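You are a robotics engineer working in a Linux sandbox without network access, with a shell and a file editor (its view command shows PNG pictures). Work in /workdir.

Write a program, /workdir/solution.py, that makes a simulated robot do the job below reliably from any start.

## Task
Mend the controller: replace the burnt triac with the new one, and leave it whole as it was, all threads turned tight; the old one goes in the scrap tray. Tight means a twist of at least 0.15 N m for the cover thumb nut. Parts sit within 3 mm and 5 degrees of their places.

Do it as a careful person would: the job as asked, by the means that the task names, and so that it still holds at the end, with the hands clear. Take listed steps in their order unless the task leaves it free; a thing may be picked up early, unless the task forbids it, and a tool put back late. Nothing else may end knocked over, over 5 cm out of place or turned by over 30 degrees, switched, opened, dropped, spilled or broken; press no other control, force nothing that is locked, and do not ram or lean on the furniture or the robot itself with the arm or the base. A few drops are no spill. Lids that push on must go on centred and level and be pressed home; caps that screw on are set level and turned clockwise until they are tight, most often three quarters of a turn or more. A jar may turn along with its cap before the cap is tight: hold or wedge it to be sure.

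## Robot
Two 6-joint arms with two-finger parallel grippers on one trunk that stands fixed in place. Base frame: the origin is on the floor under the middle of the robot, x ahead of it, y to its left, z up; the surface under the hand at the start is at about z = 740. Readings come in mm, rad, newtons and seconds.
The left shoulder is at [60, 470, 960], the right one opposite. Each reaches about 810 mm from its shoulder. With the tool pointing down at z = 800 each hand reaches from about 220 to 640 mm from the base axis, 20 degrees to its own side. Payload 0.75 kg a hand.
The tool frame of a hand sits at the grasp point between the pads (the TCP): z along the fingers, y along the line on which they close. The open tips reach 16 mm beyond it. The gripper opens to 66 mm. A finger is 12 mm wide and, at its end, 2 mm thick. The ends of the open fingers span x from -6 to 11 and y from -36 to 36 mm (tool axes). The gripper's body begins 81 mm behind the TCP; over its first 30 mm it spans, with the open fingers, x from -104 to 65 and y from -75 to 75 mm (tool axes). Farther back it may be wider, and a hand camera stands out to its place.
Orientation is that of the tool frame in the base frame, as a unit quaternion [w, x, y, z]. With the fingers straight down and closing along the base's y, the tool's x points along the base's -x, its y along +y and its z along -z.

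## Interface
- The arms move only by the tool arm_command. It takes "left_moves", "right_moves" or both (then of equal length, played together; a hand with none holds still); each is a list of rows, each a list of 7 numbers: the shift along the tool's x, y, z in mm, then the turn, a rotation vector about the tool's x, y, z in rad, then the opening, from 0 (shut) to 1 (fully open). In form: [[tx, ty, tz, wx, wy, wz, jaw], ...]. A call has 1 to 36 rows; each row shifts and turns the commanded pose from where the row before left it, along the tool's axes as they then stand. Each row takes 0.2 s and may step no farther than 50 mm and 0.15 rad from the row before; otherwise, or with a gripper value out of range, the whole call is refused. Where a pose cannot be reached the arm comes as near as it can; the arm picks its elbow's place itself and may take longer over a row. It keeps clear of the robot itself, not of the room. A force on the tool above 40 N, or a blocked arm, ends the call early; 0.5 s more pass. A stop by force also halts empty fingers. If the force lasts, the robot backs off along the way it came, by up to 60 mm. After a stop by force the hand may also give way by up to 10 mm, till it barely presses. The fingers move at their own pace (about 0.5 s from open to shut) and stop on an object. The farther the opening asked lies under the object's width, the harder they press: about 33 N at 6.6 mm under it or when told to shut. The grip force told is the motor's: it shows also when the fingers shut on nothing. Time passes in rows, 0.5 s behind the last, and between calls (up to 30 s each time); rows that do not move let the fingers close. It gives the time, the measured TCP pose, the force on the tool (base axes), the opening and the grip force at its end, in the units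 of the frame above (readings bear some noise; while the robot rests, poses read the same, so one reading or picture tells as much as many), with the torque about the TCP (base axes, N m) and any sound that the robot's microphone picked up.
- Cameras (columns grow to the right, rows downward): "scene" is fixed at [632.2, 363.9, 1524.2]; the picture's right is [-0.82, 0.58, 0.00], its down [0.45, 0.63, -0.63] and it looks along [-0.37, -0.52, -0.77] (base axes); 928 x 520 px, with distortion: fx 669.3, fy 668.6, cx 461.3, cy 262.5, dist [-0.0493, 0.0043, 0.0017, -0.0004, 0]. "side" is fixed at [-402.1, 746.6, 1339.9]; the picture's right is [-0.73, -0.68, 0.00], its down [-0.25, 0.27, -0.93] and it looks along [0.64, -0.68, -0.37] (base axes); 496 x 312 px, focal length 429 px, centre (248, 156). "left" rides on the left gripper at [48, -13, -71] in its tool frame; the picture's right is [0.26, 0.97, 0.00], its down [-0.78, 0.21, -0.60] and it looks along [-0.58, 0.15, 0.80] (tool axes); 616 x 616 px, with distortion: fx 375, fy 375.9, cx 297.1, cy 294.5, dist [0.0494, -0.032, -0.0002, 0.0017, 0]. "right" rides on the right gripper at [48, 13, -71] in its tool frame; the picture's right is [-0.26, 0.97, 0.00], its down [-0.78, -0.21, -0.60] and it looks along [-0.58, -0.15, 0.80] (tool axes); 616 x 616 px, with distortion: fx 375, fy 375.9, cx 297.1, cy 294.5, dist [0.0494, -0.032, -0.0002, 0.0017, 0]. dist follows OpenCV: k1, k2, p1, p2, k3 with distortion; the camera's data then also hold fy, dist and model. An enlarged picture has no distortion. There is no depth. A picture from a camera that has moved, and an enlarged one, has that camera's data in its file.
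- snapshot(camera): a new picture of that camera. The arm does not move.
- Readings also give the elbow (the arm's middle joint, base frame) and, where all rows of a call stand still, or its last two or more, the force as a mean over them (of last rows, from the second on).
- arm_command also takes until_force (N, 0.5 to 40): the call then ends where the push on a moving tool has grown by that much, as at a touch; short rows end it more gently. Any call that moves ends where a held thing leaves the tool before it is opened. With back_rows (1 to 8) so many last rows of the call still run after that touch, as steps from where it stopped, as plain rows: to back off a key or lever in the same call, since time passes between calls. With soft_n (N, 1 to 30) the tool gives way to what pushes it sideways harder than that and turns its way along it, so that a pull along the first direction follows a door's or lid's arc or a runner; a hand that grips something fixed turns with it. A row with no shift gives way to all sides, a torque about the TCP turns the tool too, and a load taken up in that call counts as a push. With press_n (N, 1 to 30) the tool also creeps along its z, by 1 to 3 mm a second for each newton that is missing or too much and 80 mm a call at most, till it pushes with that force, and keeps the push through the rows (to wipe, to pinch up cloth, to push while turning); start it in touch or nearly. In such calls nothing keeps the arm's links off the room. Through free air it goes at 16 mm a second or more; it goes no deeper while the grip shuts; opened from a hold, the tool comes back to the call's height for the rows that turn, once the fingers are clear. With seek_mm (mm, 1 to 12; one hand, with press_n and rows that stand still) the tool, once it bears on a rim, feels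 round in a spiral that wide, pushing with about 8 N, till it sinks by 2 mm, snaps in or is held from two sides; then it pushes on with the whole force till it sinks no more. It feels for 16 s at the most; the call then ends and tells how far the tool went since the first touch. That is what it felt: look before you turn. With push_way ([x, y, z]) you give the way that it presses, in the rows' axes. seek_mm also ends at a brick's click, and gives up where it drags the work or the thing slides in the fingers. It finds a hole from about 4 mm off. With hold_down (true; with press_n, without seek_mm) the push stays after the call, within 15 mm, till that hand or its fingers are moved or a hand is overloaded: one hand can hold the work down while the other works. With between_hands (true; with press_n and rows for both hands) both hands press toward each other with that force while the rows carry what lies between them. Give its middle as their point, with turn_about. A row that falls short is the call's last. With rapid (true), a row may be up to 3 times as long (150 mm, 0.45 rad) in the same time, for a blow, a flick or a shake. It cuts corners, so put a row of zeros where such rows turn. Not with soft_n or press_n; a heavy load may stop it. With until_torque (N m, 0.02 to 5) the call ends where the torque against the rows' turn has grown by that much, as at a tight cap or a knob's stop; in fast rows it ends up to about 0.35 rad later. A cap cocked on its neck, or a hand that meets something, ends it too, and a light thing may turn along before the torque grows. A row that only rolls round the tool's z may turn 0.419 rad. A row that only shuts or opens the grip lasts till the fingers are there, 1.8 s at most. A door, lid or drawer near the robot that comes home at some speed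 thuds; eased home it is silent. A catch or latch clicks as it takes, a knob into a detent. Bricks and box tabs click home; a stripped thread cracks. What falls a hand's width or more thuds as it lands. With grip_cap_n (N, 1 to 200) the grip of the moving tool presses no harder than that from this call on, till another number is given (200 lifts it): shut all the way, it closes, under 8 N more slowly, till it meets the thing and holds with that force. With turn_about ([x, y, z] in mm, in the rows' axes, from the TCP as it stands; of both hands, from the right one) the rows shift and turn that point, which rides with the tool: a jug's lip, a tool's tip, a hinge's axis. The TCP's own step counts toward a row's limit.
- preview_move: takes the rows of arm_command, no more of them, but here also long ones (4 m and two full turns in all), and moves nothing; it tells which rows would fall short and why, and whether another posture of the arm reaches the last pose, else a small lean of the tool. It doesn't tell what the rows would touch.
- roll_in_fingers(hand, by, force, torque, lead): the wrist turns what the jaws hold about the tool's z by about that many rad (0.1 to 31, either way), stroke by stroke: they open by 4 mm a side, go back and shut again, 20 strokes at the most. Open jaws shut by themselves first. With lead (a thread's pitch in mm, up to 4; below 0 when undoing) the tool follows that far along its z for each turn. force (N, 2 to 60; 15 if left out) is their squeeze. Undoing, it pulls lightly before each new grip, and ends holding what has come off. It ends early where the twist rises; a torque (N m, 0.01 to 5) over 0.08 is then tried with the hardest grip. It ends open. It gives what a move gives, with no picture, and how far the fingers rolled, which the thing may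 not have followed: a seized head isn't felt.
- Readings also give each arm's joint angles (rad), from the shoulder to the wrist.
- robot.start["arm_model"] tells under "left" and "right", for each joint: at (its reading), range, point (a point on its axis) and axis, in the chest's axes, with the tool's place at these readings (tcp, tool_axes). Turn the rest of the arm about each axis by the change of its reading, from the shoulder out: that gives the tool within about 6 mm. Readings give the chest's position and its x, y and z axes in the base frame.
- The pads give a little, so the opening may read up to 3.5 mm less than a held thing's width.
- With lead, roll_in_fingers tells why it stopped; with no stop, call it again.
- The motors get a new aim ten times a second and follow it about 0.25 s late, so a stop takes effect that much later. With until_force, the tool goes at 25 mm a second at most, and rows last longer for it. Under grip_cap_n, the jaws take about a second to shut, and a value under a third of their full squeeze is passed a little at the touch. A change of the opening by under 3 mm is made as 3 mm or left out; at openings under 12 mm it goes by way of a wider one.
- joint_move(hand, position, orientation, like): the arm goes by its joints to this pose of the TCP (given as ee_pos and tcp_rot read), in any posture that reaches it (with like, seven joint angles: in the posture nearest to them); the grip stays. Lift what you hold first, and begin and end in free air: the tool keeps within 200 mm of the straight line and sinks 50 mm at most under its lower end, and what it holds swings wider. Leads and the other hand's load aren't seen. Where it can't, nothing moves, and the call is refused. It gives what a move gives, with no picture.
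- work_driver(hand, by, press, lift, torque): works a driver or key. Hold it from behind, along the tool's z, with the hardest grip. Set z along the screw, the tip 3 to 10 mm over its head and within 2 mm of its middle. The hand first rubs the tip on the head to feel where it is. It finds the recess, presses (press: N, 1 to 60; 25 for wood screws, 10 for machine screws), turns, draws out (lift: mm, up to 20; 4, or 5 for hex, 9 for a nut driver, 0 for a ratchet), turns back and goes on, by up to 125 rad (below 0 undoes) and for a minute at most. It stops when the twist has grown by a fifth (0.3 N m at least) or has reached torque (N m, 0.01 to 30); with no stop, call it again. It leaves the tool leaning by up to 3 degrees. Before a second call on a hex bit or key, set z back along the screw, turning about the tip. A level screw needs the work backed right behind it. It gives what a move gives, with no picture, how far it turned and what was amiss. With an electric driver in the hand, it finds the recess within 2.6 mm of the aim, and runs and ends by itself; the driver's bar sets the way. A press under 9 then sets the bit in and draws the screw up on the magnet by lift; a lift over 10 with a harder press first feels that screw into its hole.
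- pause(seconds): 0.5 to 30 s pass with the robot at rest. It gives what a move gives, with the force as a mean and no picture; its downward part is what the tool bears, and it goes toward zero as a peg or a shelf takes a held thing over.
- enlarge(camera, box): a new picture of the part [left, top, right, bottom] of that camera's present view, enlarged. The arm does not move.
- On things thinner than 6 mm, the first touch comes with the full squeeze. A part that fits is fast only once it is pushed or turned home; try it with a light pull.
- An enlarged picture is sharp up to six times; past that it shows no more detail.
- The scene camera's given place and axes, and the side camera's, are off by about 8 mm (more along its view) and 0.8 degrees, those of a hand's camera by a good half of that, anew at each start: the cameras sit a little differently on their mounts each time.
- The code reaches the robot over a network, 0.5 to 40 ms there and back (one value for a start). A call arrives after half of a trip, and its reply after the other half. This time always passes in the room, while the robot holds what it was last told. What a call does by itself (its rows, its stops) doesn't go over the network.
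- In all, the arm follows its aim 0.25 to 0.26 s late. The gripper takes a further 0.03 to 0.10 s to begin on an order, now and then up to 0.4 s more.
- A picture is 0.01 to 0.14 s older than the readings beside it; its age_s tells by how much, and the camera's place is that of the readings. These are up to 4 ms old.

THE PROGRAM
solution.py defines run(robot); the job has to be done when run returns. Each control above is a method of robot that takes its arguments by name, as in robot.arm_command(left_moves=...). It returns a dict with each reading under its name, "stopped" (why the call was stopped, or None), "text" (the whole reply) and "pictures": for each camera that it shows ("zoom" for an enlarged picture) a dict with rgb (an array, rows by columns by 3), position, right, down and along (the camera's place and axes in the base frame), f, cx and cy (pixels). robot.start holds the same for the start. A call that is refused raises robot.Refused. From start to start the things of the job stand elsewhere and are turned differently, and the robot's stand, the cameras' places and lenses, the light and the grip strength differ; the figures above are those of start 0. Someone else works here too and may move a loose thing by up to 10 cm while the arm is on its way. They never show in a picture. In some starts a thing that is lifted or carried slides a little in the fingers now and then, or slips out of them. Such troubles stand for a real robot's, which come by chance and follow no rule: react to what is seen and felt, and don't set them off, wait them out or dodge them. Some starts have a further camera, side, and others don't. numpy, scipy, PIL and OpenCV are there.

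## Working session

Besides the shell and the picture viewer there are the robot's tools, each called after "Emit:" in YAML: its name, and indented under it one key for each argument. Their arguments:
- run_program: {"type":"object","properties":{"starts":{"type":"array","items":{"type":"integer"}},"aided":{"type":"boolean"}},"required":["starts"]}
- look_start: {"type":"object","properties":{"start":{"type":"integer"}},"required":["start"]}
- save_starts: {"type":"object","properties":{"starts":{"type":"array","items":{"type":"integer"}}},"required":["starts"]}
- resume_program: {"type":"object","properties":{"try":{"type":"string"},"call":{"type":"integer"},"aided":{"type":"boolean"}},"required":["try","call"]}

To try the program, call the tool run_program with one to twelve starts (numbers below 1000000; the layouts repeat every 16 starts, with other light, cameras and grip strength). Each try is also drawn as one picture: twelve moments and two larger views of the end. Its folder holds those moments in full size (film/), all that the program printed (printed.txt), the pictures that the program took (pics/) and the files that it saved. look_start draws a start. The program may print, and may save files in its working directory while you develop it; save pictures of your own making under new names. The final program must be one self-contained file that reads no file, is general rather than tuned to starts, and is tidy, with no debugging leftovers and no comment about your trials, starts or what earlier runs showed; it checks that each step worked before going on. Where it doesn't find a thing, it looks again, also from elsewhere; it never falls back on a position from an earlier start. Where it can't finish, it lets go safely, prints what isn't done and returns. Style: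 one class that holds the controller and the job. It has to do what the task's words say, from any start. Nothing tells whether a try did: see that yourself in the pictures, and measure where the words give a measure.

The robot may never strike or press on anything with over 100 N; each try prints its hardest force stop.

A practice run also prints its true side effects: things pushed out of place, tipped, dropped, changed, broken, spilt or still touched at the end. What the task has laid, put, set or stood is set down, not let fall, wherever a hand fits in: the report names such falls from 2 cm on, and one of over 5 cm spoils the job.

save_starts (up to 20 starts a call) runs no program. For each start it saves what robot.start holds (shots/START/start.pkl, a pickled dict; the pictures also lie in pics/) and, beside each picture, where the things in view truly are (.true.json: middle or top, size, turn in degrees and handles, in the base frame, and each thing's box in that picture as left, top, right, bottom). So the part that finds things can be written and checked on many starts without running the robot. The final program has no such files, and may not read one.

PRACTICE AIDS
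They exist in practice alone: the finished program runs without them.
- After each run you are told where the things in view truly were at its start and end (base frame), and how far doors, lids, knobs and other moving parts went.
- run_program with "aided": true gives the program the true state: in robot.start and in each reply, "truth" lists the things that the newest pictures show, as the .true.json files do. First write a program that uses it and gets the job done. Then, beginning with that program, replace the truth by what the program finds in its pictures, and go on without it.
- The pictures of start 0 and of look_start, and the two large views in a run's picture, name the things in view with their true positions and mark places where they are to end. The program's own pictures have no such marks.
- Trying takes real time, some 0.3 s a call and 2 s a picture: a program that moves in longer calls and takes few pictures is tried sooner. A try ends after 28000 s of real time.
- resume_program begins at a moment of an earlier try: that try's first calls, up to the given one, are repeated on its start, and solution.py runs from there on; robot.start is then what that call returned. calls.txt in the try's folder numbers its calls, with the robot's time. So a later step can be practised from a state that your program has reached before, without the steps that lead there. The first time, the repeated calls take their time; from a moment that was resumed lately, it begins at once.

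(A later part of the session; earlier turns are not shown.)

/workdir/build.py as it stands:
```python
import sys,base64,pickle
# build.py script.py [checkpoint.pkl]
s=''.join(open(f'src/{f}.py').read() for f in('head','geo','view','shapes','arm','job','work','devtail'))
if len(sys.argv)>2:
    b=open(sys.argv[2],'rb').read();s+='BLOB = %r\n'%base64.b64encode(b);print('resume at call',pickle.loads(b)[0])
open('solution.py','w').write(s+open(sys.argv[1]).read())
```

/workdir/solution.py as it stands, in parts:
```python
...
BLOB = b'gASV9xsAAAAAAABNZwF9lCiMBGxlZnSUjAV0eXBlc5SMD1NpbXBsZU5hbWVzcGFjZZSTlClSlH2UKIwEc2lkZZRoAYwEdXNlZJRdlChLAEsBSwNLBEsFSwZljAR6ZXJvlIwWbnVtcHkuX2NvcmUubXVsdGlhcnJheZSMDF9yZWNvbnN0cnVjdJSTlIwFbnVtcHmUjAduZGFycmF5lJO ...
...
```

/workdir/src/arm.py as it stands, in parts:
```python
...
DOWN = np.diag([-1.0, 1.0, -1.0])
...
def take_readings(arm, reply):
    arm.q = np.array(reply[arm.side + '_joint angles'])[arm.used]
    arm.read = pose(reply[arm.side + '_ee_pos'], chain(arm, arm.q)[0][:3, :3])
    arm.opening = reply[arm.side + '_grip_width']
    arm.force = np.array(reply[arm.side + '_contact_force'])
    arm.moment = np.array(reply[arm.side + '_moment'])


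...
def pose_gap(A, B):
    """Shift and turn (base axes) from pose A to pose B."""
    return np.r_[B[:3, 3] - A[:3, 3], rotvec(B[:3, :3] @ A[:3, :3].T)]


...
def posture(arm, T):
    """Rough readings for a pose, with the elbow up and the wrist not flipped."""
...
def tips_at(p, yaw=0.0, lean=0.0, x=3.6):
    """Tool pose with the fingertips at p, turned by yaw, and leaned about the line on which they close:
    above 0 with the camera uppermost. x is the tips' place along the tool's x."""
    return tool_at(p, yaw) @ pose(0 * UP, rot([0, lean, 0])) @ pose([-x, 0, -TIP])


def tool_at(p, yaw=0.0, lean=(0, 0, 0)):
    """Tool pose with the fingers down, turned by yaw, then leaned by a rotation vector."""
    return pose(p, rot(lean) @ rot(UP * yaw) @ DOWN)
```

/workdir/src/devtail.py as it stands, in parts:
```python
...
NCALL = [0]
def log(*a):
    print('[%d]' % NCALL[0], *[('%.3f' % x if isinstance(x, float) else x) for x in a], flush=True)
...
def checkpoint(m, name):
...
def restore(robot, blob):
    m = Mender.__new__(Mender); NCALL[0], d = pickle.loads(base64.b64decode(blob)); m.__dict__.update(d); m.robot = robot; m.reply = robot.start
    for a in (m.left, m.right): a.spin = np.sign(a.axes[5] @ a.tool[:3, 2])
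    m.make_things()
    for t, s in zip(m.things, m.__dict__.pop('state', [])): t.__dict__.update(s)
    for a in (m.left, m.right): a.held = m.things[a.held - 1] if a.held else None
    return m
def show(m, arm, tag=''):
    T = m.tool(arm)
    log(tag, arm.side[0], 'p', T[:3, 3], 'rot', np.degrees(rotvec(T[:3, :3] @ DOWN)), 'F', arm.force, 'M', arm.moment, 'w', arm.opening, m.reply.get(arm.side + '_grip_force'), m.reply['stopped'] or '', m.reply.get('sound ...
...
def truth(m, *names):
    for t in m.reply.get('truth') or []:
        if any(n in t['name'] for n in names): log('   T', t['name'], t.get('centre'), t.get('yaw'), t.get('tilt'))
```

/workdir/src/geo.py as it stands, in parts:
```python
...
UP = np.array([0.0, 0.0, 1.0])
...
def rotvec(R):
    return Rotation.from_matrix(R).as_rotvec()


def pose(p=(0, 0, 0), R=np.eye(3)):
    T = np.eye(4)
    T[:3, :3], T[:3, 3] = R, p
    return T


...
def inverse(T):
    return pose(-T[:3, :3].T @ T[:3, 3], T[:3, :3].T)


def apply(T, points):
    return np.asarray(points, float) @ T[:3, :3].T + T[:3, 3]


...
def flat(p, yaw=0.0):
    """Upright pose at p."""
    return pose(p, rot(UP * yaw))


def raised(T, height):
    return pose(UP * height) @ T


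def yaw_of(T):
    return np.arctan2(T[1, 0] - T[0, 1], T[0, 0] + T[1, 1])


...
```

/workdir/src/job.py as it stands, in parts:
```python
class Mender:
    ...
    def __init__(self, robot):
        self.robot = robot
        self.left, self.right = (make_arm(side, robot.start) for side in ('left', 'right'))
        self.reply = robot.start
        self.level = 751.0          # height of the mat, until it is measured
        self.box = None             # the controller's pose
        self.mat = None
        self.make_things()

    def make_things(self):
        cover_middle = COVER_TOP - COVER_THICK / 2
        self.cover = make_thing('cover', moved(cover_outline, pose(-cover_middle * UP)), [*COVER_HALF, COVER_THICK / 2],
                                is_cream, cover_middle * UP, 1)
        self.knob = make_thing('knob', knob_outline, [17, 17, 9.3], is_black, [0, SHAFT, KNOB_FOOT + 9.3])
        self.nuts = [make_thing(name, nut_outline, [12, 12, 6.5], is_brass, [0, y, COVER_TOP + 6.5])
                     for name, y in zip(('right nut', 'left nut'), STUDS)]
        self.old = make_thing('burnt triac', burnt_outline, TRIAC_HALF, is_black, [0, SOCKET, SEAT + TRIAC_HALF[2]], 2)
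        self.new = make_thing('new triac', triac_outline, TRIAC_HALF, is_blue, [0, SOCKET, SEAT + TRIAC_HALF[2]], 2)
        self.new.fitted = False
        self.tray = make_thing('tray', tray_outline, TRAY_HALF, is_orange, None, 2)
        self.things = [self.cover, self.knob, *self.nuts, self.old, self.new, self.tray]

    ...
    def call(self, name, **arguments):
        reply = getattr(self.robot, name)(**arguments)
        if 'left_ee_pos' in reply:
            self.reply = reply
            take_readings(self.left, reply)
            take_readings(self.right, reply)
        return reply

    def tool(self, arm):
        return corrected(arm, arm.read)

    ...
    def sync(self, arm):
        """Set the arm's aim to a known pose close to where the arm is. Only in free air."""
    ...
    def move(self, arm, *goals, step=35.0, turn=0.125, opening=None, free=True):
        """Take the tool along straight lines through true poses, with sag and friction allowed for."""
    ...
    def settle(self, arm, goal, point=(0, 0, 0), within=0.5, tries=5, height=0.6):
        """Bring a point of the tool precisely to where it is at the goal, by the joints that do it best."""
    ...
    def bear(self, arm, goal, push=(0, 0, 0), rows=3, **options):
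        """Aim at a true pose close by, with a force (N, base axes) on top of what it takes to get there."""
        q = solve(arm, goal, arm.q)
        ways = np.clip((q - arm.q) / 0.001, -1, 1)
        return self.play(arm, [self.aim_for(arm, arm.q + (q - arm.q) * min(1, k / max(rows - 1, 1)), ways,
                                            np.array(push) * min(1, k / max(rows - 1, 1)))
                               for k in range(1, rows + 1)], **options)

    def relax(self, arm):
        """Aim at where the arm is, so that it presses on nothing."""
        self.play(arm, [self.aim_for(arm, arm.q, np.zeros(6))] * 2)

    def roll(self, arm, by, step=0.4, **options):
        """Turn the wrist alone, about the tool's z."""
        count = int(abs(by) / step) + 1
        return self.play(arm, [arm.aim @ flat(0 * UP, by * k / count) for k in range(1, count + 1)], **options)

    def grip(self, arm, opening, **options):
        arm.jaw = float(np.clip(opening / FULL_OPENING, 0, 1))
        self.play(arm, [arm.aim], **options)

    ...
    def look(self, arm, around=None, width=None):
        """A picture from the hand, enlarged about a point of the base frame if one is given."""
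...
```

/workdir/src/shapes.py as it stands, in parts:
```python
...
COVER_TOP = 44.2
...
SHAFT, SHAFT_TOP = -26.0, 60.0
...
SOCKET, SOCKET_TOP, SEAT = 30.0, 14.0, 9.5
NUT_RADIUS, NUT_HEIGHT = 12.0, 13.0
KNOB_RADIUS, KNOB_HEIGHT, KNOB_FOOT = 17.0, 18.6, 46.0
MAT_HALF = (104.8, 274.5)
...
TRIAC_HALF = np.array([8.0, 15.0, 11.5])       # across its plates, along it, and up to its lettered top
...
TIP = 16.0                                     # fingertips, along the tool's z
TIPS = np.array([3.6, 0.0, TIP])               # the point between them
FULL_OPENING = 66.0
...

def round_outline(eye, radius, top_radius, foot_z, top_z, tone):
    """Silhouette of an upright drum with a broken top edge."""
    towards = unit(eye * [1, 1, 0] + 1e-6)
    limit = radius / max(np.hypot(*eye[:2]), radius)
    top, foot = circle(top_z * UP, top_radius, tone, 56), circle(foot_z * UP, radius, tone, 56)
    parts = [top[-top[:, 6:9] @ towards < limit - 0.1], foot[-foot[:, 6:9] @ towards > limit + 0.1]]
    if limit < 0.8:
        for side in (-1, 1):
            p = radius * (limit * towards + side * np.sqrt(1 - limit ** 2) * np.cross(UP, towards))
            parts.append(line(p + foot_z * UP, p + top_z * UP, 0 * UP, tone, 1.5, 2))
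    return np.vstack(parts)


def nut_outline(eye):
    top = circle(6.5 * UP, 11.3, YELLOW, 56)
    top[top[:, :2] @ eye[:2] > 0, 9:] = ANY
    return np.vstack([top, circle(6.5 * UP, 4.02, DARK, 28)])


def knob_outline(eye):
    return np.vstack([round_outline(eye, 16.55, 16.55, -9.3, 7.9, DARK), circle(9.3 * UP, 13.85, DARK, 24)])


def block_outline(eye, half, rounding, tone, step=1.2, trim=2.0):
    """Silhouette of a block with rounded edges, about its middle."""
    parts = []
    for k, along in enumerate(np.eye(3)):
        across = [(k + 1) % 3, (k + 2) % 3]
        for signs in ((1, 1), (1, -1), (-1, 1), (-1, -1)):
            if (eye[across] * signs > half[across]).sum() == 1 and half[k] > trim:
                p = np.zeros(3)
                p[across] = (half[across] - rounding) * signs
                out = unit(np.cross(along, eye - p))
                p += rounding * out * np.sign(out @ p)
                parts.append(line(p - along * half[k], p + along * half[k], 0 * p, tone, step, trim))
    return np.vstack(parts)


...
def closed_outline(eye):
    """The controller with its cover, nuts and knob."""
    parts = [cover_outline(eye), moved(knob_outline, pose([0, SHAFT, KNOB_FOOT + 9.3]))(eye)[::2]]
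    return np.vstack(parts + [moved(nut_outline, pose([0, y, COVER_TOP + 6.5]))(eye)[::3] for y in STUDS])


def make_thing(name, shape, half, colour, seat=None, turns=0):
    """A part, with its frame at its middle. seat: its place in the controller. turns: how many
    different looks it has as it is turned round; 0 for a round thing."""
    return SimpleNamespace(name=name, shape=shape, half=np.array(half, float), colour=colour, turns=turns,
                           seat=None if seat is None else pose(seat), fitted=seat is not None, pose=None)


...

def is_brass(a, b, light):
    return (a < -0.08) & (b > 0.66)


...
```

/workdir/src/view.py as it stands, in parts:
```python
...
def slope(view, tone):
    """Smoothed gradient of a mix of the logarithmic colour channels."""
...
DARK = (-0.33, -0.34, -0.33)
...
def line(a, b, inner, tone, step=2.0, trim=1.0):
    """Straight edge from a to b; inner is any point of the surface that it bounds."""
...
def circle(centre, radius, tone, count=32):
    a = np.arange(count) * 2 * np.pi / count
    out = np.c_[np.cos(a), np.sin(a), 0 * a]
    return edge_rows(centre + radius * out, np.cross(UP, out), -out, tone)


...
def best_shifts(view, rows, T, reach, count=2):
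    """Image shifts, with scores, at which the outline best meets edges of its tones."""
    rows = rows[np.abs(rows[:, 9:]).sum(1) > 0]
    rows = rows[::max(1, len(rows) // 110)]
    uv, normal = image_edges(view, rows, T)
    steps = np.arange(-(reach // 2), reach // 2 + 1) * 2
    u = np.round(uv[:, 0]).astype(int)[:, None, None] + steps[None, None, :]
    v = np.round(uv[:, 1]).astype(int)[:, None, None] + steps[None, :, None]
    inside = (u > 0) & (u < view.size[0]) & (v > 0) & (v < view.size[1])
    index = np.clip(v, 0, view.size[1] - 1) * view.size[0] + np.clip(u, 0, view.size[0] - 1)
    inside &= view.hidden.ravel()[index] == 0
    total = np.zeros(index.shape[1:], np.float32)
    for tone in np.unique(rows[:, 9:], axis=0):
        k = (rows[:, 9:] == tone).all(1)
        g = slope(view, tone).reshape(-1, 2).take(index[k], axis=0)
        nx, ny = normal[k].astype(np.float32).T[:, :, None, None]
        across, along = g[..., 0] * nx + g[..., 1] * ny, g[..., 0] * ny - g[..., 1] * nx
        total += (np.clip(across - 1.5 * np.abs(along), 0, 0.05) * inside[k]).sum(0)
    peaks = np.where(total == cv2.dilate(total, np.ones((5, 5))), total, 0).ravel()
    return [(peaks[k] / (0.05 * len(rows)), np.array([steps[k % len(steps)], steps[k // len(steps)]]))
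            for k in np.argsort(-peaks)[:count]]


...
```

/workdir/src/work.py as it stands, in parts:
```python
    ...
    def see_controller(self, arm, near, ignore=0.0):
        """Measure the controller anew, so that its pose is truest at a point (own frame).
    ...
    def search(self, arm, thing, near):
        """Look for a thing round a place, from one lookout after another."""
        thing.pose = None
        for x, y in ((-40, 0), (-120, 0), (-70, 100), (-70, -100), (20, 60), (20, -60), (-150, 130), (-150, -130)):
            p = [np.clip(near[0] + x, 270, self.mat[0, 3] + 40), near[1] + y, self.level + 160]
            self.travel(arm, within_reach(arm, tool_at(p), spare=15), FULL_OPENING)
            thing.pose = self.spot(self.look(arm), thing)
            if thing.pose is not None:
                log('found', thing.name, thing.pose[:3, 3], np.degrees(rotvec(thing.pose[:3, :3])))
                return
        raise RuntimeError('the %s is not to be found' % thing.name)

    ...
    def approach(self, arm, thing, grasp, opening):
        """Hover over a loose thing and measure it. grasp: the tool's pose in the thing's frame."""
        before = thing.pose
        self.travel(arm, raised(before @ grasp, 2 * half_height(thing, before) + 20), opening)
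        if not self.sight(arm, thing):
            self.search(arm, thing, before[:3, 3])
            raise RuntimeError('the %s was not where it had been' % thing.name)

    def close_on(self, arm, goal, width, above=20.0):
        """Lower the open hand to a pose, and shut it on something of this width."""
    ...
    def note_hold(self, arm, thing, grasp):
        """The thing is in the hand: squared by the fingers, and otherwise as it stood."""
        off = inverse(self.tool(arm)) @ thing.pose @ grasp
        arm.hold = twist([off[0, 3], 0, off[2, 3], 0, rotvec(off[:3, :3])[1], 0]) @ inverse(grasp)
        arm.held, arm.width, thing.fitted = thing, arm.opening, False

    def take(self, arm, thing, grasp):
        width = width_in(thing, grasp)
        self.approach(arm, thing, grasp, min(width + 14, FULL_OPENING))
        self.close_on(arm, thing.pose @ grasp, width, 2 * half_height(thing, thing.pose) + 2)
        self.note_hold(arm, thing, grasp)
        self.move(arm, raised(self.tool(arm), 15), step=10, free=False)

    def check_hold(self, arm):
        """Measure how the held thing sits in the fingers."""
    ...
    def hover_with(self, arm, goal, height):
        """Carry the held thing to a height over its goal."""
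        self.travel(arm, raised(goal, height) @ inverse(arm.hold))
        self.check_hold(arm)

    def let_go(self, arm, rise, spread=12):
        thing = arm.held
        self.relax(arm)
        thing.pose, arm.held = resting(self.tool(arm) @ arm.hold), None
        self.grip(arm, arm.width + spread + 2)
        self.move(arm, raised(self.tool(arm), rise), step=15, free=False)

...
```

View /workdir/view/a.png

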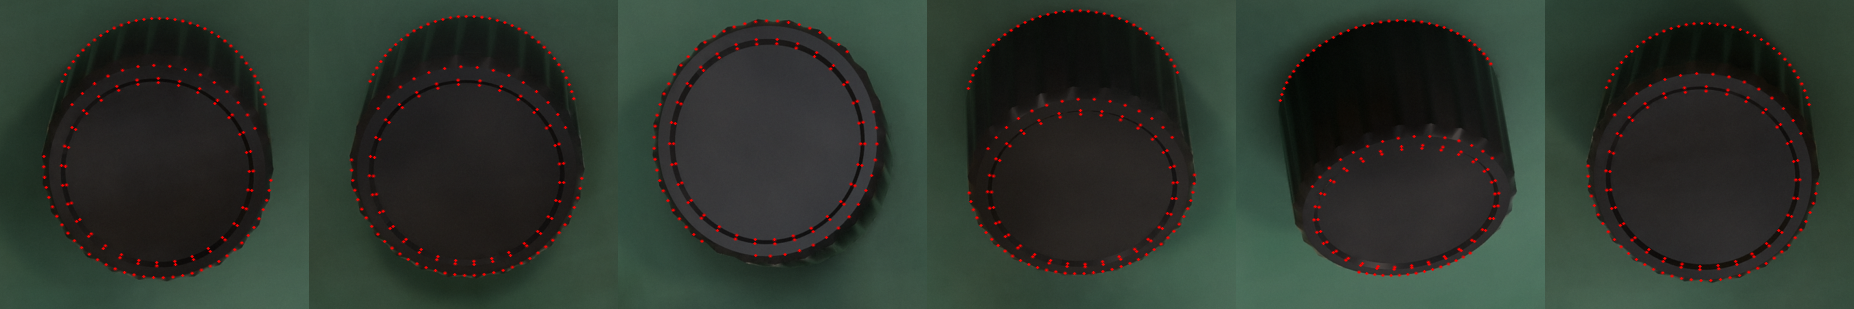

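```bash
cd /workdir && python3 - <<'E'
s=open('src/shapes.py').read()
old=s[s.index('def round_outline'):s.index('def nut_outline')]
s=s.replace(old,'')
old=s[s.index('def knob_outline'):s.index('def block_outline')]
s=s.replace(old,'''def knob_outline(eye):
    """The far side of its shoulder, the near side of its foot, and the groove in its top."""
    shoulder, foot = circle(8.05 * UP, 16.2, DARK, 56), circle(-9.5 * UP, 17.0, DARK, 56)
    return np.vstack([shoulder[shoulder[:, :2] @ eye[:2] < 17 ** 2], foot[foot[:, :2] @ eye[:2] > 17 ** 2],
                      circle(9.45 * UP, 13.56, DARK, 24)])


''')
s=s.replace("KNOB_FOOT + 9.3","KNOB_MIDDLE").replace("KNOB_RADIUS, KNOB_HEIGHT, KNOB_FOOT = 17.0, 18.6, 46.0","KNOB_MIDDLE = 55.4").replace("NUT_RADIUS, NUT_HEIGHT = 12.0, 13.0\n","")
open('src/shapes.py','w').write(s)
j=open('src/job.py').read()
j=j.replace("[17, 17, 9.3], is_black, [0, SHAFT, KNOB_FOOT + 9.3]","[17, 17, 9.5], is_black, [0, SHAFT, KNOB_MIDDLE]")
open('src/job.py','w').write(j)
w=open('src/work.py').read()
w=w.replace('''    def take(self, arm, thing, grasp):
''','''    def take_centred(self, arm, thing, grasp):
        """Take a round thing with two grips crosswise, which centre it under the wrist."""
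        width = 2 * thing.half[0]
        turn = np.pi / 2 * np.sign(posture(arm, thing.pose @ grasp)[5]) * arm.spin
        first = grasp @ flat(0 * UP, -turn)
        self.approach(arm, thing, first, width + 14)
        self.close_on(arm, thing.pose @ first, width, 2 * thing.half[2] + 2)
        across = self.tool(arm)[:3, 1]
        thing.pose[:3, 3] -= across * (across @ (thing.pose[:3, 3] - self.tool(arm)[:3, 3]))
        self.grip(arm, width + 9)
        self.roll(arm, turn)
        self.grip(arm, 0)
        self.note_hold(arm, thing, grasp)
        log('centred', arm.hold[:3, 3])
        self.move(arm, raised(self.tool(arm), 15), step=10, free=False)

    def take(self, arm, thing, grasp):
''')
open('src/work.py','w').write(w)
E
cat > e18.py <<'E'
def run(robot):
    m = restore(robot, BLOB)
    a, b = m.right, m.left
    nut = m.nuts[0]; nut.pose = pose([357.3, -179.9, m.level + 6.5])
    def gap(tag): log(tag, pose_gap(goal, m.tool(a) @ a.hold) * [1,1,1,57,57,57], a.force, a.moment, a.opening, a.q[5])
    m.take_centred(a, nut, tips_at([0,0,-2.5], np.pi/2, 0, 0))
    H = a.hold; m.check_hold(a); a.hold = H
    goal = m.box @ nut.seat
    m.hover_with(a, goal, 30); a.hold = H; m.see_controller(a, [0, -66, 50])
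    goal = m.box @ nut.seat
    T = goal @ inverse(a.hold)
    m.move(a, raised(T, 12), step=8); m.settle(a, raised(T, 11), a.hold[:3,3], 0.4, 4)
    checkpoint(m, 'nut')
    m.bear(a, raised(T, 5), 0*UP, 4); gap('down')
    m.bear(a, raised(T, 5), -5*UP); gap('push'); m.look(a); truth(m, 'nut')
    checkpoint(m, 'on')
    for k in range(4):
        m.roll(a, 0.8); gap('roll')
    m.check_hold(a); truth(m, 'nut', 'hous')
    m.let_go(a, 30); m.look(a); truth(m, 'nut', 'hous')
    checkpoint(m, 'off')
E
python3 build.py e18.py runs/024_start0/ck_covered.pkl
```

```text
resume at call 359
```

Emit:
resume_program:
  try: "024_start0"
  call: 359
  aided: true

```text
start 0: the program ran to its end; ended at 467 s after 32 calls; force stops 0; side effects: none; picture: runs/026_start0/film.png
truly, at the start (base frame, mm): cream cover middle [444.0, -97.0, 790.0], turned -90.0 degrees; triac middle [312.0, 59.0, 759.0], turned 140.0 degrees; cover thumb nut middle [444.0, -31.0, 801.0], turned -90.0 degrees; cover thumb nut middle [444.0, -163.0, 801.0], turned -90.0 degrees; black controller knob middle [444.0, -123.0, 807.0], turned -90.0 degrees; scrap tray top [412.0, 108.0, 755.0], turned -8.0 degrees; scrap tray middle [412.0, 108.0, 760.0], turned -8.0 degrees; controller housing middle [444.0, -97.0, 781.0], turned -90.0 degrees; green project board middle [399.0, -97.0, 751.0], turned -90.0 degrees; controller leaflet middle [648.0, -118.0, 873.0], turned -90.0 degrees
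truly, at the end (base frame, mm): cream cover middle [441.0, -95.0, 790.0], turned -89.0 degrees; cover thumb nut middle [350.0, -129.0, 757.0], turned 176.0 degrees; cover thumb nut middle [441.0, -162.0, 807.0], turned -65.0 degrees; black controller knob middle [352.0, -237.0, 760.0], turned -90.0 degrees; burnt triac middle [412.0, 112.0, 766.0], turned -91.0 degrees; scrap tray top [412.0, 108.0, 755.0], turned -8.0 degrees; controller housing middle [441.0, -96.0, 781.0], turned -90.0 degrees; green project board middle [400.0, -96.0, 751.0], turned -90.0 degrees; controller leaflet middle [648.0, -118.0, 873.0], turned -90.0 degrees; scrap tray middle [412.0, 108.0, 760.0], turned -8.0 degrees; blue t-shirt middle [603.0, 434.0, 786.0], its own corners (two of the hem, then the upper outer ends) [[561.0, 336.0, 742.0], [579.0, 368.0, 741.0], [642.0, 337.0, 770.0], [629.0, 338.0, 744.0]], the middle of its top edge [624.0, 493.0, 819.0], 12% lying open
[361] sight right nut 0.857 1.000 [-1.08 -0.04 -0.8   0.02  0.06  0.  ]
[362] settled 0 [ 0.37  0.37  0.11  1.61 -2.93 -1.6 ]
[364] settled 1 [-0.12  0.48 -0.08 -0.03  2.48 -1.62]
[366] gripped 22.700
[369] centred [ 0.75  0.   13.89]
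[371] hold right nut 0.928 0.821 [ 0.96 -0.   -1.11  0.   -0.08  0.  ]
[373] hold right nut 0.913 0.821 [ 1.02  0.   -1.19  0.05  0.14 -0.  ]
[374] controller 0.995 0.675 [1.26 0.87 0.21 0.03 0.02 0.02]
[379] settled 4 [ 0.43 -0.21  0.72 -7.43 -8.26  0.29]
[379] CHECKPOINT nut t 457.100
[380] down [-0.04 -0.42  5.01 -0.08  0.22 -0.07] [-0.7 -1.1  4.5] [ 0.03 -0.11  0.05] 22.700 -0.920
[381] push [-0.21 -0.44  5.01 -0.2   0.12 -0.1 ] [1.7 0.4 2.9] [-0.01 -0.08  0.03] 22.700 -0.918
[382]    T cover thumb nut [350.0, -129.0, 757.0] 176.000 0
[382]    T cover thumb nut [441.0, -162.0, 807.0] 118.000 0
[382] CHECKPOINT on t 459.500
[383] roll [ -0.    -0.59   4.93  -0.09  -0.08 -44.79] [3.1 1.8 1.1] [0.02 0.1  0.1 ] 22.700 -0.134
[384] roll [  0.42  -1.04   4.73   0.11  -0.28 -90.62] [ 2.7 -0.5  0.8] [0.17 0.05 0.08] 22.700 0.670
[385] roll [   0.01   -1.57    4.61   -0.14   -0.39 -136.74] [ 1.8 -0.8  2.8] [0.15 0.04 0.06] 22.700 1.477
[386] roll [ -0.41  -1.79   4.39   0.39   0.62 175.92] [ 0.  -1.7  2.5] [0.06 0.11 0.03] 22.700 2.274
[387] hold right nut 0.845 0.845 [ 1.19 -0.01 -1.29 -0.05  0.57  0.  ]
[387]    T cover thumb nut [350.0, -129.0, 757.0] 176.000 0
[387]    T cover thumb nut [441.0, -162.0, 807.0] -65.000 0
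[387]    T controller housing [441.0, -96.0, 781.0] -90.000 0
[391]    T cover thumb nut [350.0, -129.0, 757.0] 176.000 0
[391]    T cover thumb nut [441.0, -162.0, 807.0] -65.000 0
[391]    T controller housing [441.0, -96.0, 781.0] -90.000 0
[391] CHECKPOINT off t 467.100
```

```bash
cd /workdir && cat > e19.py <<'E'
def run(robot):
    m = restore(robot, BLOB)
    a, b = m.right, m.left
    m.see_controller(a, [0, -66, 50])
    p = apply(m.box, [0, -66, COVER_TOP + 4.0 + 5 + TIP])
    def regrip(z):
        m.roll(a, -2.85 - a.q[5])
        yaw = yaw_of(m.tool(a)[:3,:3] @ DOWN)
        m.settle(a, tool_at(p - [0,0,z], yaw), (0,0,TIP), within=0.7, tries=3)
        m.relax(a); m.grip(a, 0)
    m.move(a, tool_at(p, yaw_of(m.tool(a)[:3,:3] @ DOWN)), step=10, opening=36)
    for k in range(4):
        regrip(0.9 * k)
        m.roll(a, 5.7); show(m, a, 'rolled'); m.grip(a, 36)
    m.look(a); truth(m, 'nut', 'hous')
    checkpoint(m, 'four')
    for k in range(4, 7):
        regrip(0.9 * k)
        for j in range(14):
            m.roll(a, 0.4); log(k, j, a.q[5], a.moment[2], rotvec((inverse(a.aim) @ a.read)[:3,:3])[2] * 1000)
            if abs(a.moment[2]) > 0.17: break
        m.look(a); truth(m, 'nut', 'hous')
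        if j < 13: break
        m.grip(a, 36)
E
python3 build.py e19.py runs/026_start0/ck_off.pkl
```

```text
resume at call 391
```

Emit:
resume_program:
  try: "026_start0"
  call: 391
  aided: true

```text
start 0: the program ran to its end; ended at 567 s after 81 calls; force stops 0; side effects: mend nut1 is still touched; picture: runs/027_start0/film.png
truly, at the start (base frame, mm): cream cover middle [444.0, -97.0, 790.0], turned -90.0 degrees; triac middle [312.0, 59.0, 759.0], turned 140.0 degrees; cover thumb nut middle [444.0, -31.0, 801.0], turned -90.0 degrees; cover thumb nut middle [444.0, -163.0, 801.0], turned -90.0 degrees; black controller knob middle [444.0, -123.0, 807.0], turned -90.0 degrees; scrap tray top [412.0, 108.0, 755.0], turned -8.0 degrees; scrap tray middle [412.0, 108.0, 760.0], turned -8.0 degrees; controller housing middle [444.0, -97.0, 781.0], turned -90.0 degrees; green project board middle [399.0, -97.0, 751.0], turned -90.0 degrees; controller leaflet middle [648.0, -118.0, 873.0], turned -90.0 degrees
truly, at the end (base frame, mm): cream cover middle [440.0, -96.0, 790.0], turned -90.0 degrees; cover thumb nut middle [350.0, -129.0, 757.0], turned 176.0 degrees; cover thumb nut middle [441.0, -162.0, 801.0], turned 132.0 degrees; black controller knob middle [352.0, -237.0, 760.0], turned -90.0 degrees; burnt triac middle [412.0, 112.0, 766.0], turned -91.0 degrees; scrap tray top [412.0, 108.0, 755.0], turned -8.0 degrees; controller housing middle [441.0, -96.0, 781.0], turned -90.0 degrees; green project board middle [400.0, -96.0, 751.0], turned -90.0 degrees; controller leaflet middle [648.0, -118.0, 873.0], turned -90.0 degrees; scrap tray middle [412.0, 108.0, 760.0], turned -8.0 degrees; blue t-shirt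 middle [603.0, 434.0, 786.0], its own corners (two of the hem, then the upper outer ends) [[561.0, 336.0, 742.0], [579.0, 368.0, 741.0], [642.0, 337.0, 770.0], [629.0, 338.0, 744.0]], the middle of its top edge [624.0, 493.0, 819.0], 12% lying open
.04]
[399] rolled r p [ 446.31 -163.33  823.38] rot [   0.06    0.04 -125.2 ] F [-2.3 -0.8  0.1] M [ 0.01 -0.02  0.06] w 22.300 33.300  
[404] settled 3 [ 0.46 -0.72 -0.27  5.46  2.98 -1.72]
[407] rolled r p [ 447.03 -163.37  822.04] rot [   0.43   -0.38 -125.84] F [ 1.2  1.1 -0.3] M [0.08 0.14 0.09] w 22.300 33.400  
[412] settled 3 [-0.48 -1.36 -1.24  6.44 11.53 -4.4 ]
[415] rolled r p [ 446.04 -163.43  822.56] rot [   0.45   -0.82 -124.62] F [-1.8  0.   0.2] M [0.16 0.05 0.03] w 22.300 33.100  
[420] settled 3 [ 0.52  0.8  -1.04  5.3  -1.04 -2.4 ]
[423] rolled r p [ 446.42 -165.1   821.19] rot [  -0.23   -0.33 -124.26] F [ 1.5 -0.5  0.3] M [0.18 0.14 0.07] w 22.300 32.700  
[425]    T cover thumb nut [350.0, -129.0, 757.0] 176.000 0
[425]    T cover thumb nut [440.0, -163.0, 803.0] 75.000 0
[425]    T controller housing [440.0, -97.0, 781.0] -90.000 0
[425] CHECKPOINT four t 517.800
[429] settled 3 [ 0.87  0.75 -0.47 11.32  1.25 -4.38]
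[432] 4 0 -2.452 0.030 -15.979
[433] 4 1 -2.049 0.070 -12.978
[434] 4 2 -1.651 0.070 -14.977
[435] 4 3 -1.248 0.070 -11.979
[436] 4 4 -0.852 0.050 -13.980
[437] 4 5 -0.450 0.050 -11.017
[438] 4 6 -0.049 0.040 -11.060
[439] 4 7 0.347 0.040 -16.020
[440] 4 8 0.744 0.080 -18.053
[441] 4 9 1.148 0.090 -13.571
[442] 4 10 1.548 0.060 -17.029
[443] 4 11 1.948 0.080 -17.022
[444] 4 12 2.347 0.060 -18.020
[445] 4 13 2.752 0.050 -11.013
[446]    T cover thumb nut [350.0, -129.0, 757.0] 176.000 0
[446]    T cover thumb nut [441.0, -162.0, 803.0] 112.000 0
[446]    T controller housing [441.0, -96.0, 781.0] -90.000 0
[449] settled 1 [-0.    0.43 -1.48 10.86  6.03 -2.03]
[452] 5 0 -2.435 0.040 -13.248
[453] 5 1 -2.033 0.060 -10.222
[454] 5 2 -1.635 0.050 -12.215
[455] 5 3 -1.236 0.110 -13.213
[456] 5 4 -0.836 0.070 -12.240
[457] 5 5 -0.436 0.070 -11.269
[458] 5 6 -0.037 0.100 -11.785
[459] 5 7 0.360 0.070 -13.816
[460] 5 8 0.763 0.090 -13.796
[461] 5 9 1.164 0.110 -12.793
[462] 5 10 1.560 0.070 -16.794
[463] 5 11 1.962 0.100 -13.819
[464] 5 12 2.360 0.100 -15.812
[465] 5 13 2.758 0.070 -17.816
[466]    T cover thumb nut [350.0, -129.0, 757.0] 176.000 0
[466]    T cover thumb nut [440.0, -162.0, 802.0] 150.000 1
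[466]    T controller housing [441.0, -96.0, 781.0] -90.000 1
[468] settled 0 [ 0.3   0.01 -2.69 10.83  6.07  0.  ]
[471] 6 0 -2.449 0.230 -16.248
[472]    T cover thumb nut [350.0, -129.0, 757.0] 176.000 0
[472]    T cover thumb nut [441.0, -162.0, 801.0] 132.000 0
[472]    T controller housing [441.0, -96.0, 781.0] -90.000 0
```

```bash
cd /workdir && cat > e20.py <<'E'
def run(robot):
    m = restore(robot, BLOB); NCALL[0] = 472
    a, b = m.right, m.left
    take_readings(a, robot.start); a.jaw = 0.0; q0 = a.q[5]; c = 0
    for j in range(22):
        m.roll(a, 0.06); c += 0.06
        log(j, 'cmd', c, 'q', a.q[5] - q0, 'M', a.moment, a.force, a.opening)
        if j % 3 == 2:
            m.look(a); log([(t['name'][:8], t['centre'], t['yaw']) for t in m.reply['truth'] if ('nut' in t['name'] and t['centre'][0] > 400) or 'hous' in t['name']])
E
python3 build.py e20.py runs/027_start0/ck_four.pkl
```

```text
resume at call 425
```

Emit:
resume_program:
  try: "027_start0"
  call: 472
  aided: true

```text
start 0: the program ran to its end; ended at 583 s after 29 calls; force stops 0; side effects: mend nut1 is still touched; picture: runs/028_start0/film.png
truly, at the start (base frame, mm): cream cover middle [444.0, -97.0, 790.0], turned -90.0 degrees; triac middle [312.0, 59.0, 759.0], turned 140.0 degrees; cover thumb nut middle [444.0, -31.0, 801.0], turned -90.0 degrees; cover thumb nut middle [444.0, -163.0, 801.0], turned -90.0 degrees; black controller knob middle [444.0, -123.0, 807.0], turned -90.0 degrees; scrap tray top [412.0, 108.0, 755.0], turned -8.0 degrees; scrap tray middle [412.0, 108.0, 760.0], turned -8.0 degrees; controller housing middle [444.0, -97.0, 781.0], turned -90.0 degrees; green project board middle [399.0, -97.0, 751.0], turned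 -90.0 degrees; controller leaflet middle [648.0, -118.0, 873.0], turned -90.0 degrees
truly, at the end (base frame, mm): cream cover middle [437.0, -92.0, 790.0], turned -93.0 degrees; cover thumb nut middle [350.0, -129.0, 757.0], turned 176.0 degrees; cover thumb nut middle [433.0, -158.0, 801.0], turned 121.0 degrees; black controller knob middle [352.0, -237.0, 760.0], turned -90.0 degrees; burnt triac middle [412.0, 112.0, 766.0], turned -91.0 degrees; scrap tray top [412.0, 108.0, 755.0], turned -8.0 degrees; controller housing middle [437.0, -92.0, 781.0], turned -93.0 degrees; green project board middle [400.0, -96.0, 751.0], turned -90.0 degrees; controller leaflet middle [648.0, -118.0, 873.0], turned -90.0 degrees; scrap tray middle [412.0, 108.0, 760.0], turned -8.0 degrees; blue t-shirt middle [603.0, 434.0, 786.0], its own corners (two of the hem, then the upper outer ends) [[561.0, 336.0, 742.0], [579.0, 368.0, 741.0], [642.0, 337.0, 770.0], [629.0, 338.0, 744.0]], the middle of its top edge [624.0, 493.0, 819.0], 12% lying open
[473] 0 cmd 0.060 q 0.054 M [0.01 0.11 0.22] [ 0.3 -0.8  2. ] 22.300
[474] 1 cmd 0.120 q 0.119 M [ 0.12 -0.03  0.27] [-1.5 -2.   0.3] 22.300
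[475] 2 cmd 0.180 q 0.178 M [-0.02  0.07  0.34] [ 1.2 -0.4  1. ] 22.300
[476] [('cover th', [441.0, -162.0, 801.0], 126.0), ('controll', [441.0, -96.0, 781.0], -90.0)]
[477] 3 cmd 0.240 q 0.238 M [-0.03  0.08  0.35] [ 1.  -0.9  0.8] 22.300
[478] 4 cmd 0.300 q 0.294 M [ 0.03 -0.06  0.37] [-1.8 -2.3 -0.4] 22.300
[479] 5 cmd 0.360 q 0.356 M [ 0.07 -0.01  0.34] [-2.  -2.8  0. ] 22.300
[480] [('cover th', [437.0, -161.0, 801.0], 122.0), ('controll', [439.0, -95.0, 781.0], -92.0)]
[481] 6 cmd 0.420 q 0.416 M [0.07 0.02 0.06] [-2.5 -2.5 -0.2] 22.300
[482] 7 cmd 0.480 q 0.484 M [ 0.06 -0.05  0.08] [-2.  -1.6  0.5] 22.000
[483] 8 cmd 0.540 q 0.538 M [ 0.05 -0.03  0.18] [-2.8 -2.4  0.2] 22.000
[484] [('cover th', [436.0, -161.0, 801.0], 122.0), ('controll', [439.0, -95.0, 781.0], -92.0)]
[485] 9 cmd 0.600 q 0.597 M [ 0.09 -0.04  0.23] [-2.5 -3.1 -0.3] 21.600
[486] 10 cmd 0.660 q 0.657 M [0.04 0.   0.26] [-2.1 -2.7  3.9] 21.600
[487] !! stopped in row 1 (right hand): the held thing left the tool; the commanded pose is now the measured one []
[487] 11 cmd 0.720 q 0.733 M [-0.04  0.    0.03] [ 0.5 -2.3 -1. ] 0.000
[488] [('cover th', [433.0, -158.0, 801.0], 121.0), ('controll', [437.0, -92.0, 781.0], -93.0)]
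[489] 12 cmd 0.780 q 0.787 M [-0.02  0.01  0.08] [0.8 0.6 0. ] 0.000
[490] 13 cmd 0.840 q 0.847 M [ 0.02 -0.01  0.04] [-0.1 -0.5 -1. ] 0.000
[491] 14 cmd 0.900 q 0.904 M [-0.04  0.05  0.03] [ 2.4  1.1 -0.2] 0.000
[492] [('cover th', [433.0, -158.0, 801.0], 121.0), ('controll', [437.0, -92.0, 781.0], -93.0)]
[493] 15 cmd 0.960 q 0.964 M [-0.05  0.01  0.09] [0.9 1.4 0.7] 0.000
[494] 16 cmd 1.020 q 1.027 M [-0.01  0.01  0.07] [-0.1 -0.3  0.3] 0.000
[495] 17 cmd 1.080 q 1.089 M [0.02 0.04 0.07] [ 0.9 -0.5 -0.8] 0.000
[496] [('cover th', [433.0, -158.0, 801.0], 121.0), ('controll', [437.0, -92.0, 781.0], -93.0)]
[497] 18 cmd 1.140 q 1.147 M [ 0.03 -0.01  0.06] [ 0.2 -0.6 -0.1] 0.000
[498] 19 cmd 1.200 q 1.206 M [-0.01 -0.01  0.01] [ 0.4 -0.2  0.3] 0.000
[499] 20 cmd 1.260 q 1.271 M [0.02 0.05 0.05] [ 0.  -0.4  0.6] 0.000
[500] [('cover th', [433.0, -158.0, 801.0], 121.0), ('controll', [437.0, -92.0, 781.0], -93.0)]
[501] 21 cmd 1.320 q 1.328 M [-0.02  0.08  0.03] [0.  0.3 0.7] 0.000
```

```bash
cd /workdir
python3 - <<'E'
v=open('src/view.py').read()
v=v.replace('''    rows = rows[np.abs(rows[:, 9:]).sum(1) > 0]
    rows = rows[::max''','''    toned = np.abs(rows[:, 9:]).sum(1) > 0
    rows = rows[toned] if toned.any() else rows
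    rows = rows[::max''')
v=v.replace('''        g = slope(view, tone).reshape''','''        g = slope(view, tone if tone.any() else DARK).reshape''')
v=v.replace('''        total += (np.clip(across - 1.5''','''        across = across if tone.any() else np.abs(across)
        total += (np.clip(across - 1.5''')
open('src/view.py','w').write(v)
s=open('src/shapes.py').read()
s=s.replace('''def is_brass(''','''def is_burnt(a, b, light):
    return (a < 0.13) & (a > -0.42) & (b < 0.4) & (b > -0.2) & (light < 0.4)


def is_brass(''')
s=s.replace("fitted=seat is not None, pose=None)","fitted=seat is not None, pose=None, turned=0.0)")
open('src/shapes.py','w').write(s)
j=open('src/job.py').read()
j=j.replace("burnt_outline, TRIAC_HALF, is_black","burnt_outline, TRIAC_HALF, is_burnt")
j=j.replace("        self.mat = None\n        self.make_things()","        self.mat = None\n        self.heard = ''\n        self.make_things()")
j=j.replace("""            self.reply = reply
""","""            self.reply = reply
            self.heard += ''.join(line for line in reply['text'].splitlines() if line.startswith('heard'))
""")
open('src/job.py','w').write(j)
w=open('src/work.py').read()
w=w.replace("spare=15), FULL_OPENING)","spare=15), None if arm.held else FULL_OPENING)")
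open('src/work.py','w').write(w)
for f in ('build.py','dev.py'):
    b=open(f).read().replace("'work'","'work','steps'");open(f,'w').write(b)
t=open('src/devtail.py').read()
t=t.replace("    m.make_things()\n","    m.make_things(); m.heard = ''\n")
open('src/devtail.py','w').write(t)
E
cat > src/steps.py <<'E'

    # ------------------------------------------------------------ the nuts

    def nut_grasp(self, nut, yaw, x=0.5):
        """Pose of the tool on a nut that is on its stud."""
        return tips_at(apply(self.box @ nut.seat, (NUT_PITCH * nut.turned / (2 * np.pi) - 2.5) * UP), yaw, 0, x)

    def regrip_nut(self, nut, roll, x=0.5):
        """Let go of a nut on its stud, turn the wrist to an angle, and take it again."""
        arm = self.right
        self.grip(arm, 36)
        self.roll(arm, arm.spin * (roll - arm.q[5]))
        self.settle(arm, self.nut_grasp(nut, yaw_of(self.tool(arm) @ pose(0 * UP, DOWN)), x), TIPS * [0, 0, 1], 0.7, 3)
        self.relax(arm)
        self.grip(arm, 0)
        if not 20.5 < arm.opening < 25.5:
            raise RuntimeError('the %s is not between the fingers' % nut.name)

    def twist_felt(self, arm):
        return arm.moment @ arm.read[:3, 2]

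    def tighten(self, nut):
        """Turn a seated nut on in small steps, with the pads' middles. Gives the twist that it has taken."""
        arm = self.right
        self.grip(arm, 36)
        self.roll(arm, -0.6 - arm.q[5])
        idle = []
        for _ in range(6):
            self.roll(arm, 0.05)
            idle.append(-self.twist_felt(arm))
        self.regrip_nut(nut, arm.q[5], TIPS[0])
        self.bear(arm, self.tool(arm), -8 * UP)
        twists = [0.0]
        while len(twists) < 30:
            self.roll(arm, 0.04)
            twists.append(-self.twist_felt(arm) - np.mean(idle[1:]))
            means = np.convolve(twists, [0.5, 0.5], 'valid')
            if means[-1] > TARGET_TWIST or (means.max() > 0.17 and means.argmax() < len(means) - 4):
                break
        log('tighten', np.array(idle), np.array(twists))
        self.relax(arm)
        self.grip(arm, 36)
        return means.max()
E
python3 - <<'E'
s=open('/workdir/src/shapes.py').read()
s=s.replace("KNOB_MIDDLE = 55.4","KNOB_MIDDLE = 55.4\nNUT_PITCH, NUT_TRAVEL = 1.0, 37.0               # mm a turn; rad from the thread's start to the seat\nTIGHT, TARGET_TWIST = 0.15, 0.24               # N m")
open('/workdir/src/shapes.py','w').write(s)
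E
cat > e21.py <<'E'
def run(robot):
    m = restore(robot, BLOB)
    a, b = m.right, m.left
    nut = m.nuts[0]; nut.turned = 11; nut.fitted = True
    def tr(): m.look(a); log([(t['name'][:8], t['centre'], t['yaw']) for t in m.reply['truth'] if t['name'][:5] in ('cover', 'black') and t['centre'][0] > 400 or 'hous' in t['name']])
    for k in range(4):
        m.regrip_nut(nut, -2.85); q0 = a.q[5]
        stop = m.roll(a, 5.7, 0.12, until_torque=0.08); nut.turned = max(0, nut.turned - (a.q[5] - q0))
        log('stroke', a.q[5] - q0, a.moment, stop); tr()
        if stop: break
    m.grip(a, 36); m.sync(a)
    global TARGET_TWIST
    TARGET_TWIST = 0.33
    log(m.tighten(nut)); tr()
    m.move(a, raised(m.tool(a), 30))
    checkpoint(m, 'tight')
    knob = m.knob; knob.pose = pose([358, -240, m.level + 9.5])
    m.take_centred(a, knob, tips_at([0,0,-2.5], 0, 0, 3.6))
    H = a.hold; m.check_hold(a); a.hold = H
    m.hover_with(a, m.box @ knob.seat, 34); a.hold = H; m.see_controller(a, [0, SHAFT, 55])
    goal = m.box @ knob.seat
    def gap(tag): log(tag, pose_gap(goal, m.tool(a) @ a.hold) * [1,1,1,57,57,57], a.force, a.opening)
    for off in ((3.5, 0), (2.5, 0), (0, 2.0), (0, 0)):
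        T = pose([*off, 0]) @ goal @ inverse(a.hold)
        m.move(a, raised(T, 19), step=8, free=False); m.settle(a, raised(T, 18), a.hold[:3,3], 0.4, 4); gap('over')
        for z in (12, 6): m.bear(a, raised(T, z), -2*UP, 4); gap('down')
        tr()
        if off != (0, 0): m.bear(a, raised(T, 19), 0*UP, 5)
    for F in (0, 4, 8, 14, 20, 26, 30):
        m.bear(a, T, -F*UP); gap('push %d' % F)
        if 'snap' in m.heard: break
    tr(); m.let_go(a, 30); tr()
E
python3 build.py e21.py runs/027_start0/ck_four.pkl
```

```text
resume at call 425
```

Emit:
resume_program:
  try: "027_start0"
  call: 425
  aided: true

```text
start 0: the program ran to its end; ended at 648 s after 110 calls; force stops 0; side effects: none; picture: runs/029_start0/film.png
truly, at the start (base frame, mm): cream cover middle [444.0, -97.0, 790.0], turned -90.0 degrees; triac middle [312.0, 59.0, 759.0], turned 140.0 degrees; cover thumb nut middle [444.0, -31.0, 801.0], turned -90.0 degrees; cover thumb nut middle [444.0, -163.0, 801.0], turned -90.0 degrees; black controller knob middle [444.0, -123.0, 807.0], turned -90.0 degrees; scrap tray top [412.0, 108.0, 755.0], turned -8.0 degrees; scrap tray middle [412.0, 108.0, 760.0], turned -8.0 degrees; controller housing middle [444.0, -97.0, 781.0], turned -90.0 degrees; green project board middle [399.0, -97.0, 751.0], turned -90.0 degrees; controller leaflet middle [648.0, -118.0, 873.0], turned -90.0 degrees
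truly, at the end (base frame, mm): cream cover middle [440.0, -96.0, 790.0], turned -90.0 degrees; cover thumb nut middle [350.0, -129.0, 757.0], turned 176.0 degrees; cover thumb nut middle [439.0, -162.0, 801.0], turned 122.0 degrees; black controller knob middle [448.0, -122.0, 814.0], turned -83.0 degrees; burnt triac middle [412.0, 112.0, 766.0], turned -91.0 degrees; scrap tray top [412.0, 108.0, 755.0], turned -8.0 degrees; controller housing middle [440.0, -96.0, 781.0], turned -91.0 degrees; green project board middle [400.0, -96.0, 751.0], turned -90.0 degrees; controller leaflet middle [648.0, -118.0, 873.0], turned -90.0 degrees; scrap tray middle [412.0, 108.0, 760.0], turned -8.0 degrees; blue t-shirt middle [603.0, 434.0, 786.0], its own corners (two of the hem, then the upper outer ends) [[561.0, 336.0, 742.0], [579.0, 368.0, 741.0], [642.0, 337.0, 770.0], [629.0, 338.0, 744.0]], the middle of its top edge [624.0, 493.0, 819.0], 12% lying open
8  1.18 -0.81  0.02 -0.15 -1.17]
[499] settled 4 [-0.41 -0.29 -0.46  0.27  3.7   0.04]
[499] over [ 3.91  0.29 18.46 -0.02 -0.21 -0.  ] [ 1.4  1.2 -0.2] 32.000
[500] down [ 3.86  0.25 13.74 -0.01 -0.05  0.13] [-0.9  0.4 11.3] 32.000
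[501] down [ 4.68  0.29 13.43  0.14 -0.22  0.02] [-0.8 -1.9 15.1] 32.000
[502] [('cover th', [439.0, -162.0, 801.0], 122.0), ('black co', [446.0, -120.0, 820.0], -88.0), ('controll', [440.0, -96.0, 781.0], -91.0)]
[505] settled 1 [ 0.06 -0.36 -1.14  0.83 -2.5   1.52]
[505] over [ 2.44  0.36 19.14 -0.05  0.14 -0.09] [-0.3 -0.6  1.5] 32.000
[506] down [ 2.16 -0.48 13.22 -0.12  0.07 -0.04] [-1.5 -0.6 11.5] 32.000
[507] down [ 2.37 -0.35 13.02 -0.05 -0.01 -0.04] [-1.2 -3.5 16.3] 32.000
[508] [('cover th', [439.0, -162.0, 801.0], 122.0), ('black co', [444.0, -121.0, 820.0], -88.0), ('controll', [440.0, -96.0, 781.0], -91.0)]
[511] settled 1 [ 0.32  0.13  0.14  0.1   0.95 -0.29]
[511] over [-0.32  1.87 17.86 -0.01 -0.05  0.02] [ 0.  -0.2 -0.6] 32.000
[512] down [-0.45  1.51 13.35 -0.    0.1  -0.02] [ 0.  -1.1 11.5] 32.000
[513] down [-0.4   1.51 13.25 -0.08 -0.12  0.07] [-2.7 -2.  14.5] 32.000
[514] [('cover th', [439.0, -162.0, 801.0], 122.0), ('black co', [441.0, -119.0, 821.0], -88.0), ('controll', [440.0, -96.0, 781.0], -91.0)]
[520] settled 4 [ 0.8  -0.02 -1.05  2.18  1.46 -1.02]
[520] over [-0.8   0.02 19.05 -0.12 -0.08  0.06] [-0.9 -1.1 -1.6] 32.000
[521] down [-0.18  0.36 13.04  0.15 -0.22  0.14] [-0.8 -0.3  5.8] 32.000
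[522] down [ 0.03  0.36 12.85  0.15 -0.22  0.14] [-2.3 -1.4 15.2] 32.000
[523] [('cover th', [439.0, -162.0, 801.0], 122.0), ('black co', [442.0, -120.0, 820.0], -88.0), ('controll', [440.0, -96.0, 781.0], -91.0)]
[524] push 0 [ 0.14  0.38 12.85  0.22 -0.31  0.14] [-5.6 -4.7 16.7] 32.000
[525] push 4 [ 3.69 -0.56  9.24  0.37 -0.63 -0.1 ] [-1.6 -3.6 15.2] 32.400
[526] push 8 [ 3.8  -0.66  9.05  0.37 -0.63 -0.21] [-0.6 -2.9 17.7] 32.000
[527] push 14 [ 4.12 -1.06  8.43  0.37 -0.71 -0.3 ] [-0.9 -2.9 22.8] 32.000
[528] push 20 [ 4.11 -1.73  5.62  0.26 -0.73 -0.25] [ 0.3 -1.2 26.7] 32.000
[529] push 26 [ 4.13 -1.78  5.41  0.1  -0.41 -0.24] [ 1.3 -2.8 28.3] 31.700
[530] push 30 [ 4.37 -1.86  4.61  0.11 -0.56 -0.7 ] [ 1.  -0.7 30.9] 31.700
[531] [('cover th', [439.0, -162.0, 801.0], 122.0), ('black co', [447.0, -122.0, 814.0], -82.0), ('controll', [440.0, -96.0, 781.0], -91.0)]
[535] [('cover th', [439.0, -162.0, 801.0], 122.0), ('black co', [448.0, -122.0, 814.0], -83.0), ('controll', [440.0, -96.0, 781.0], -91.0)]
```

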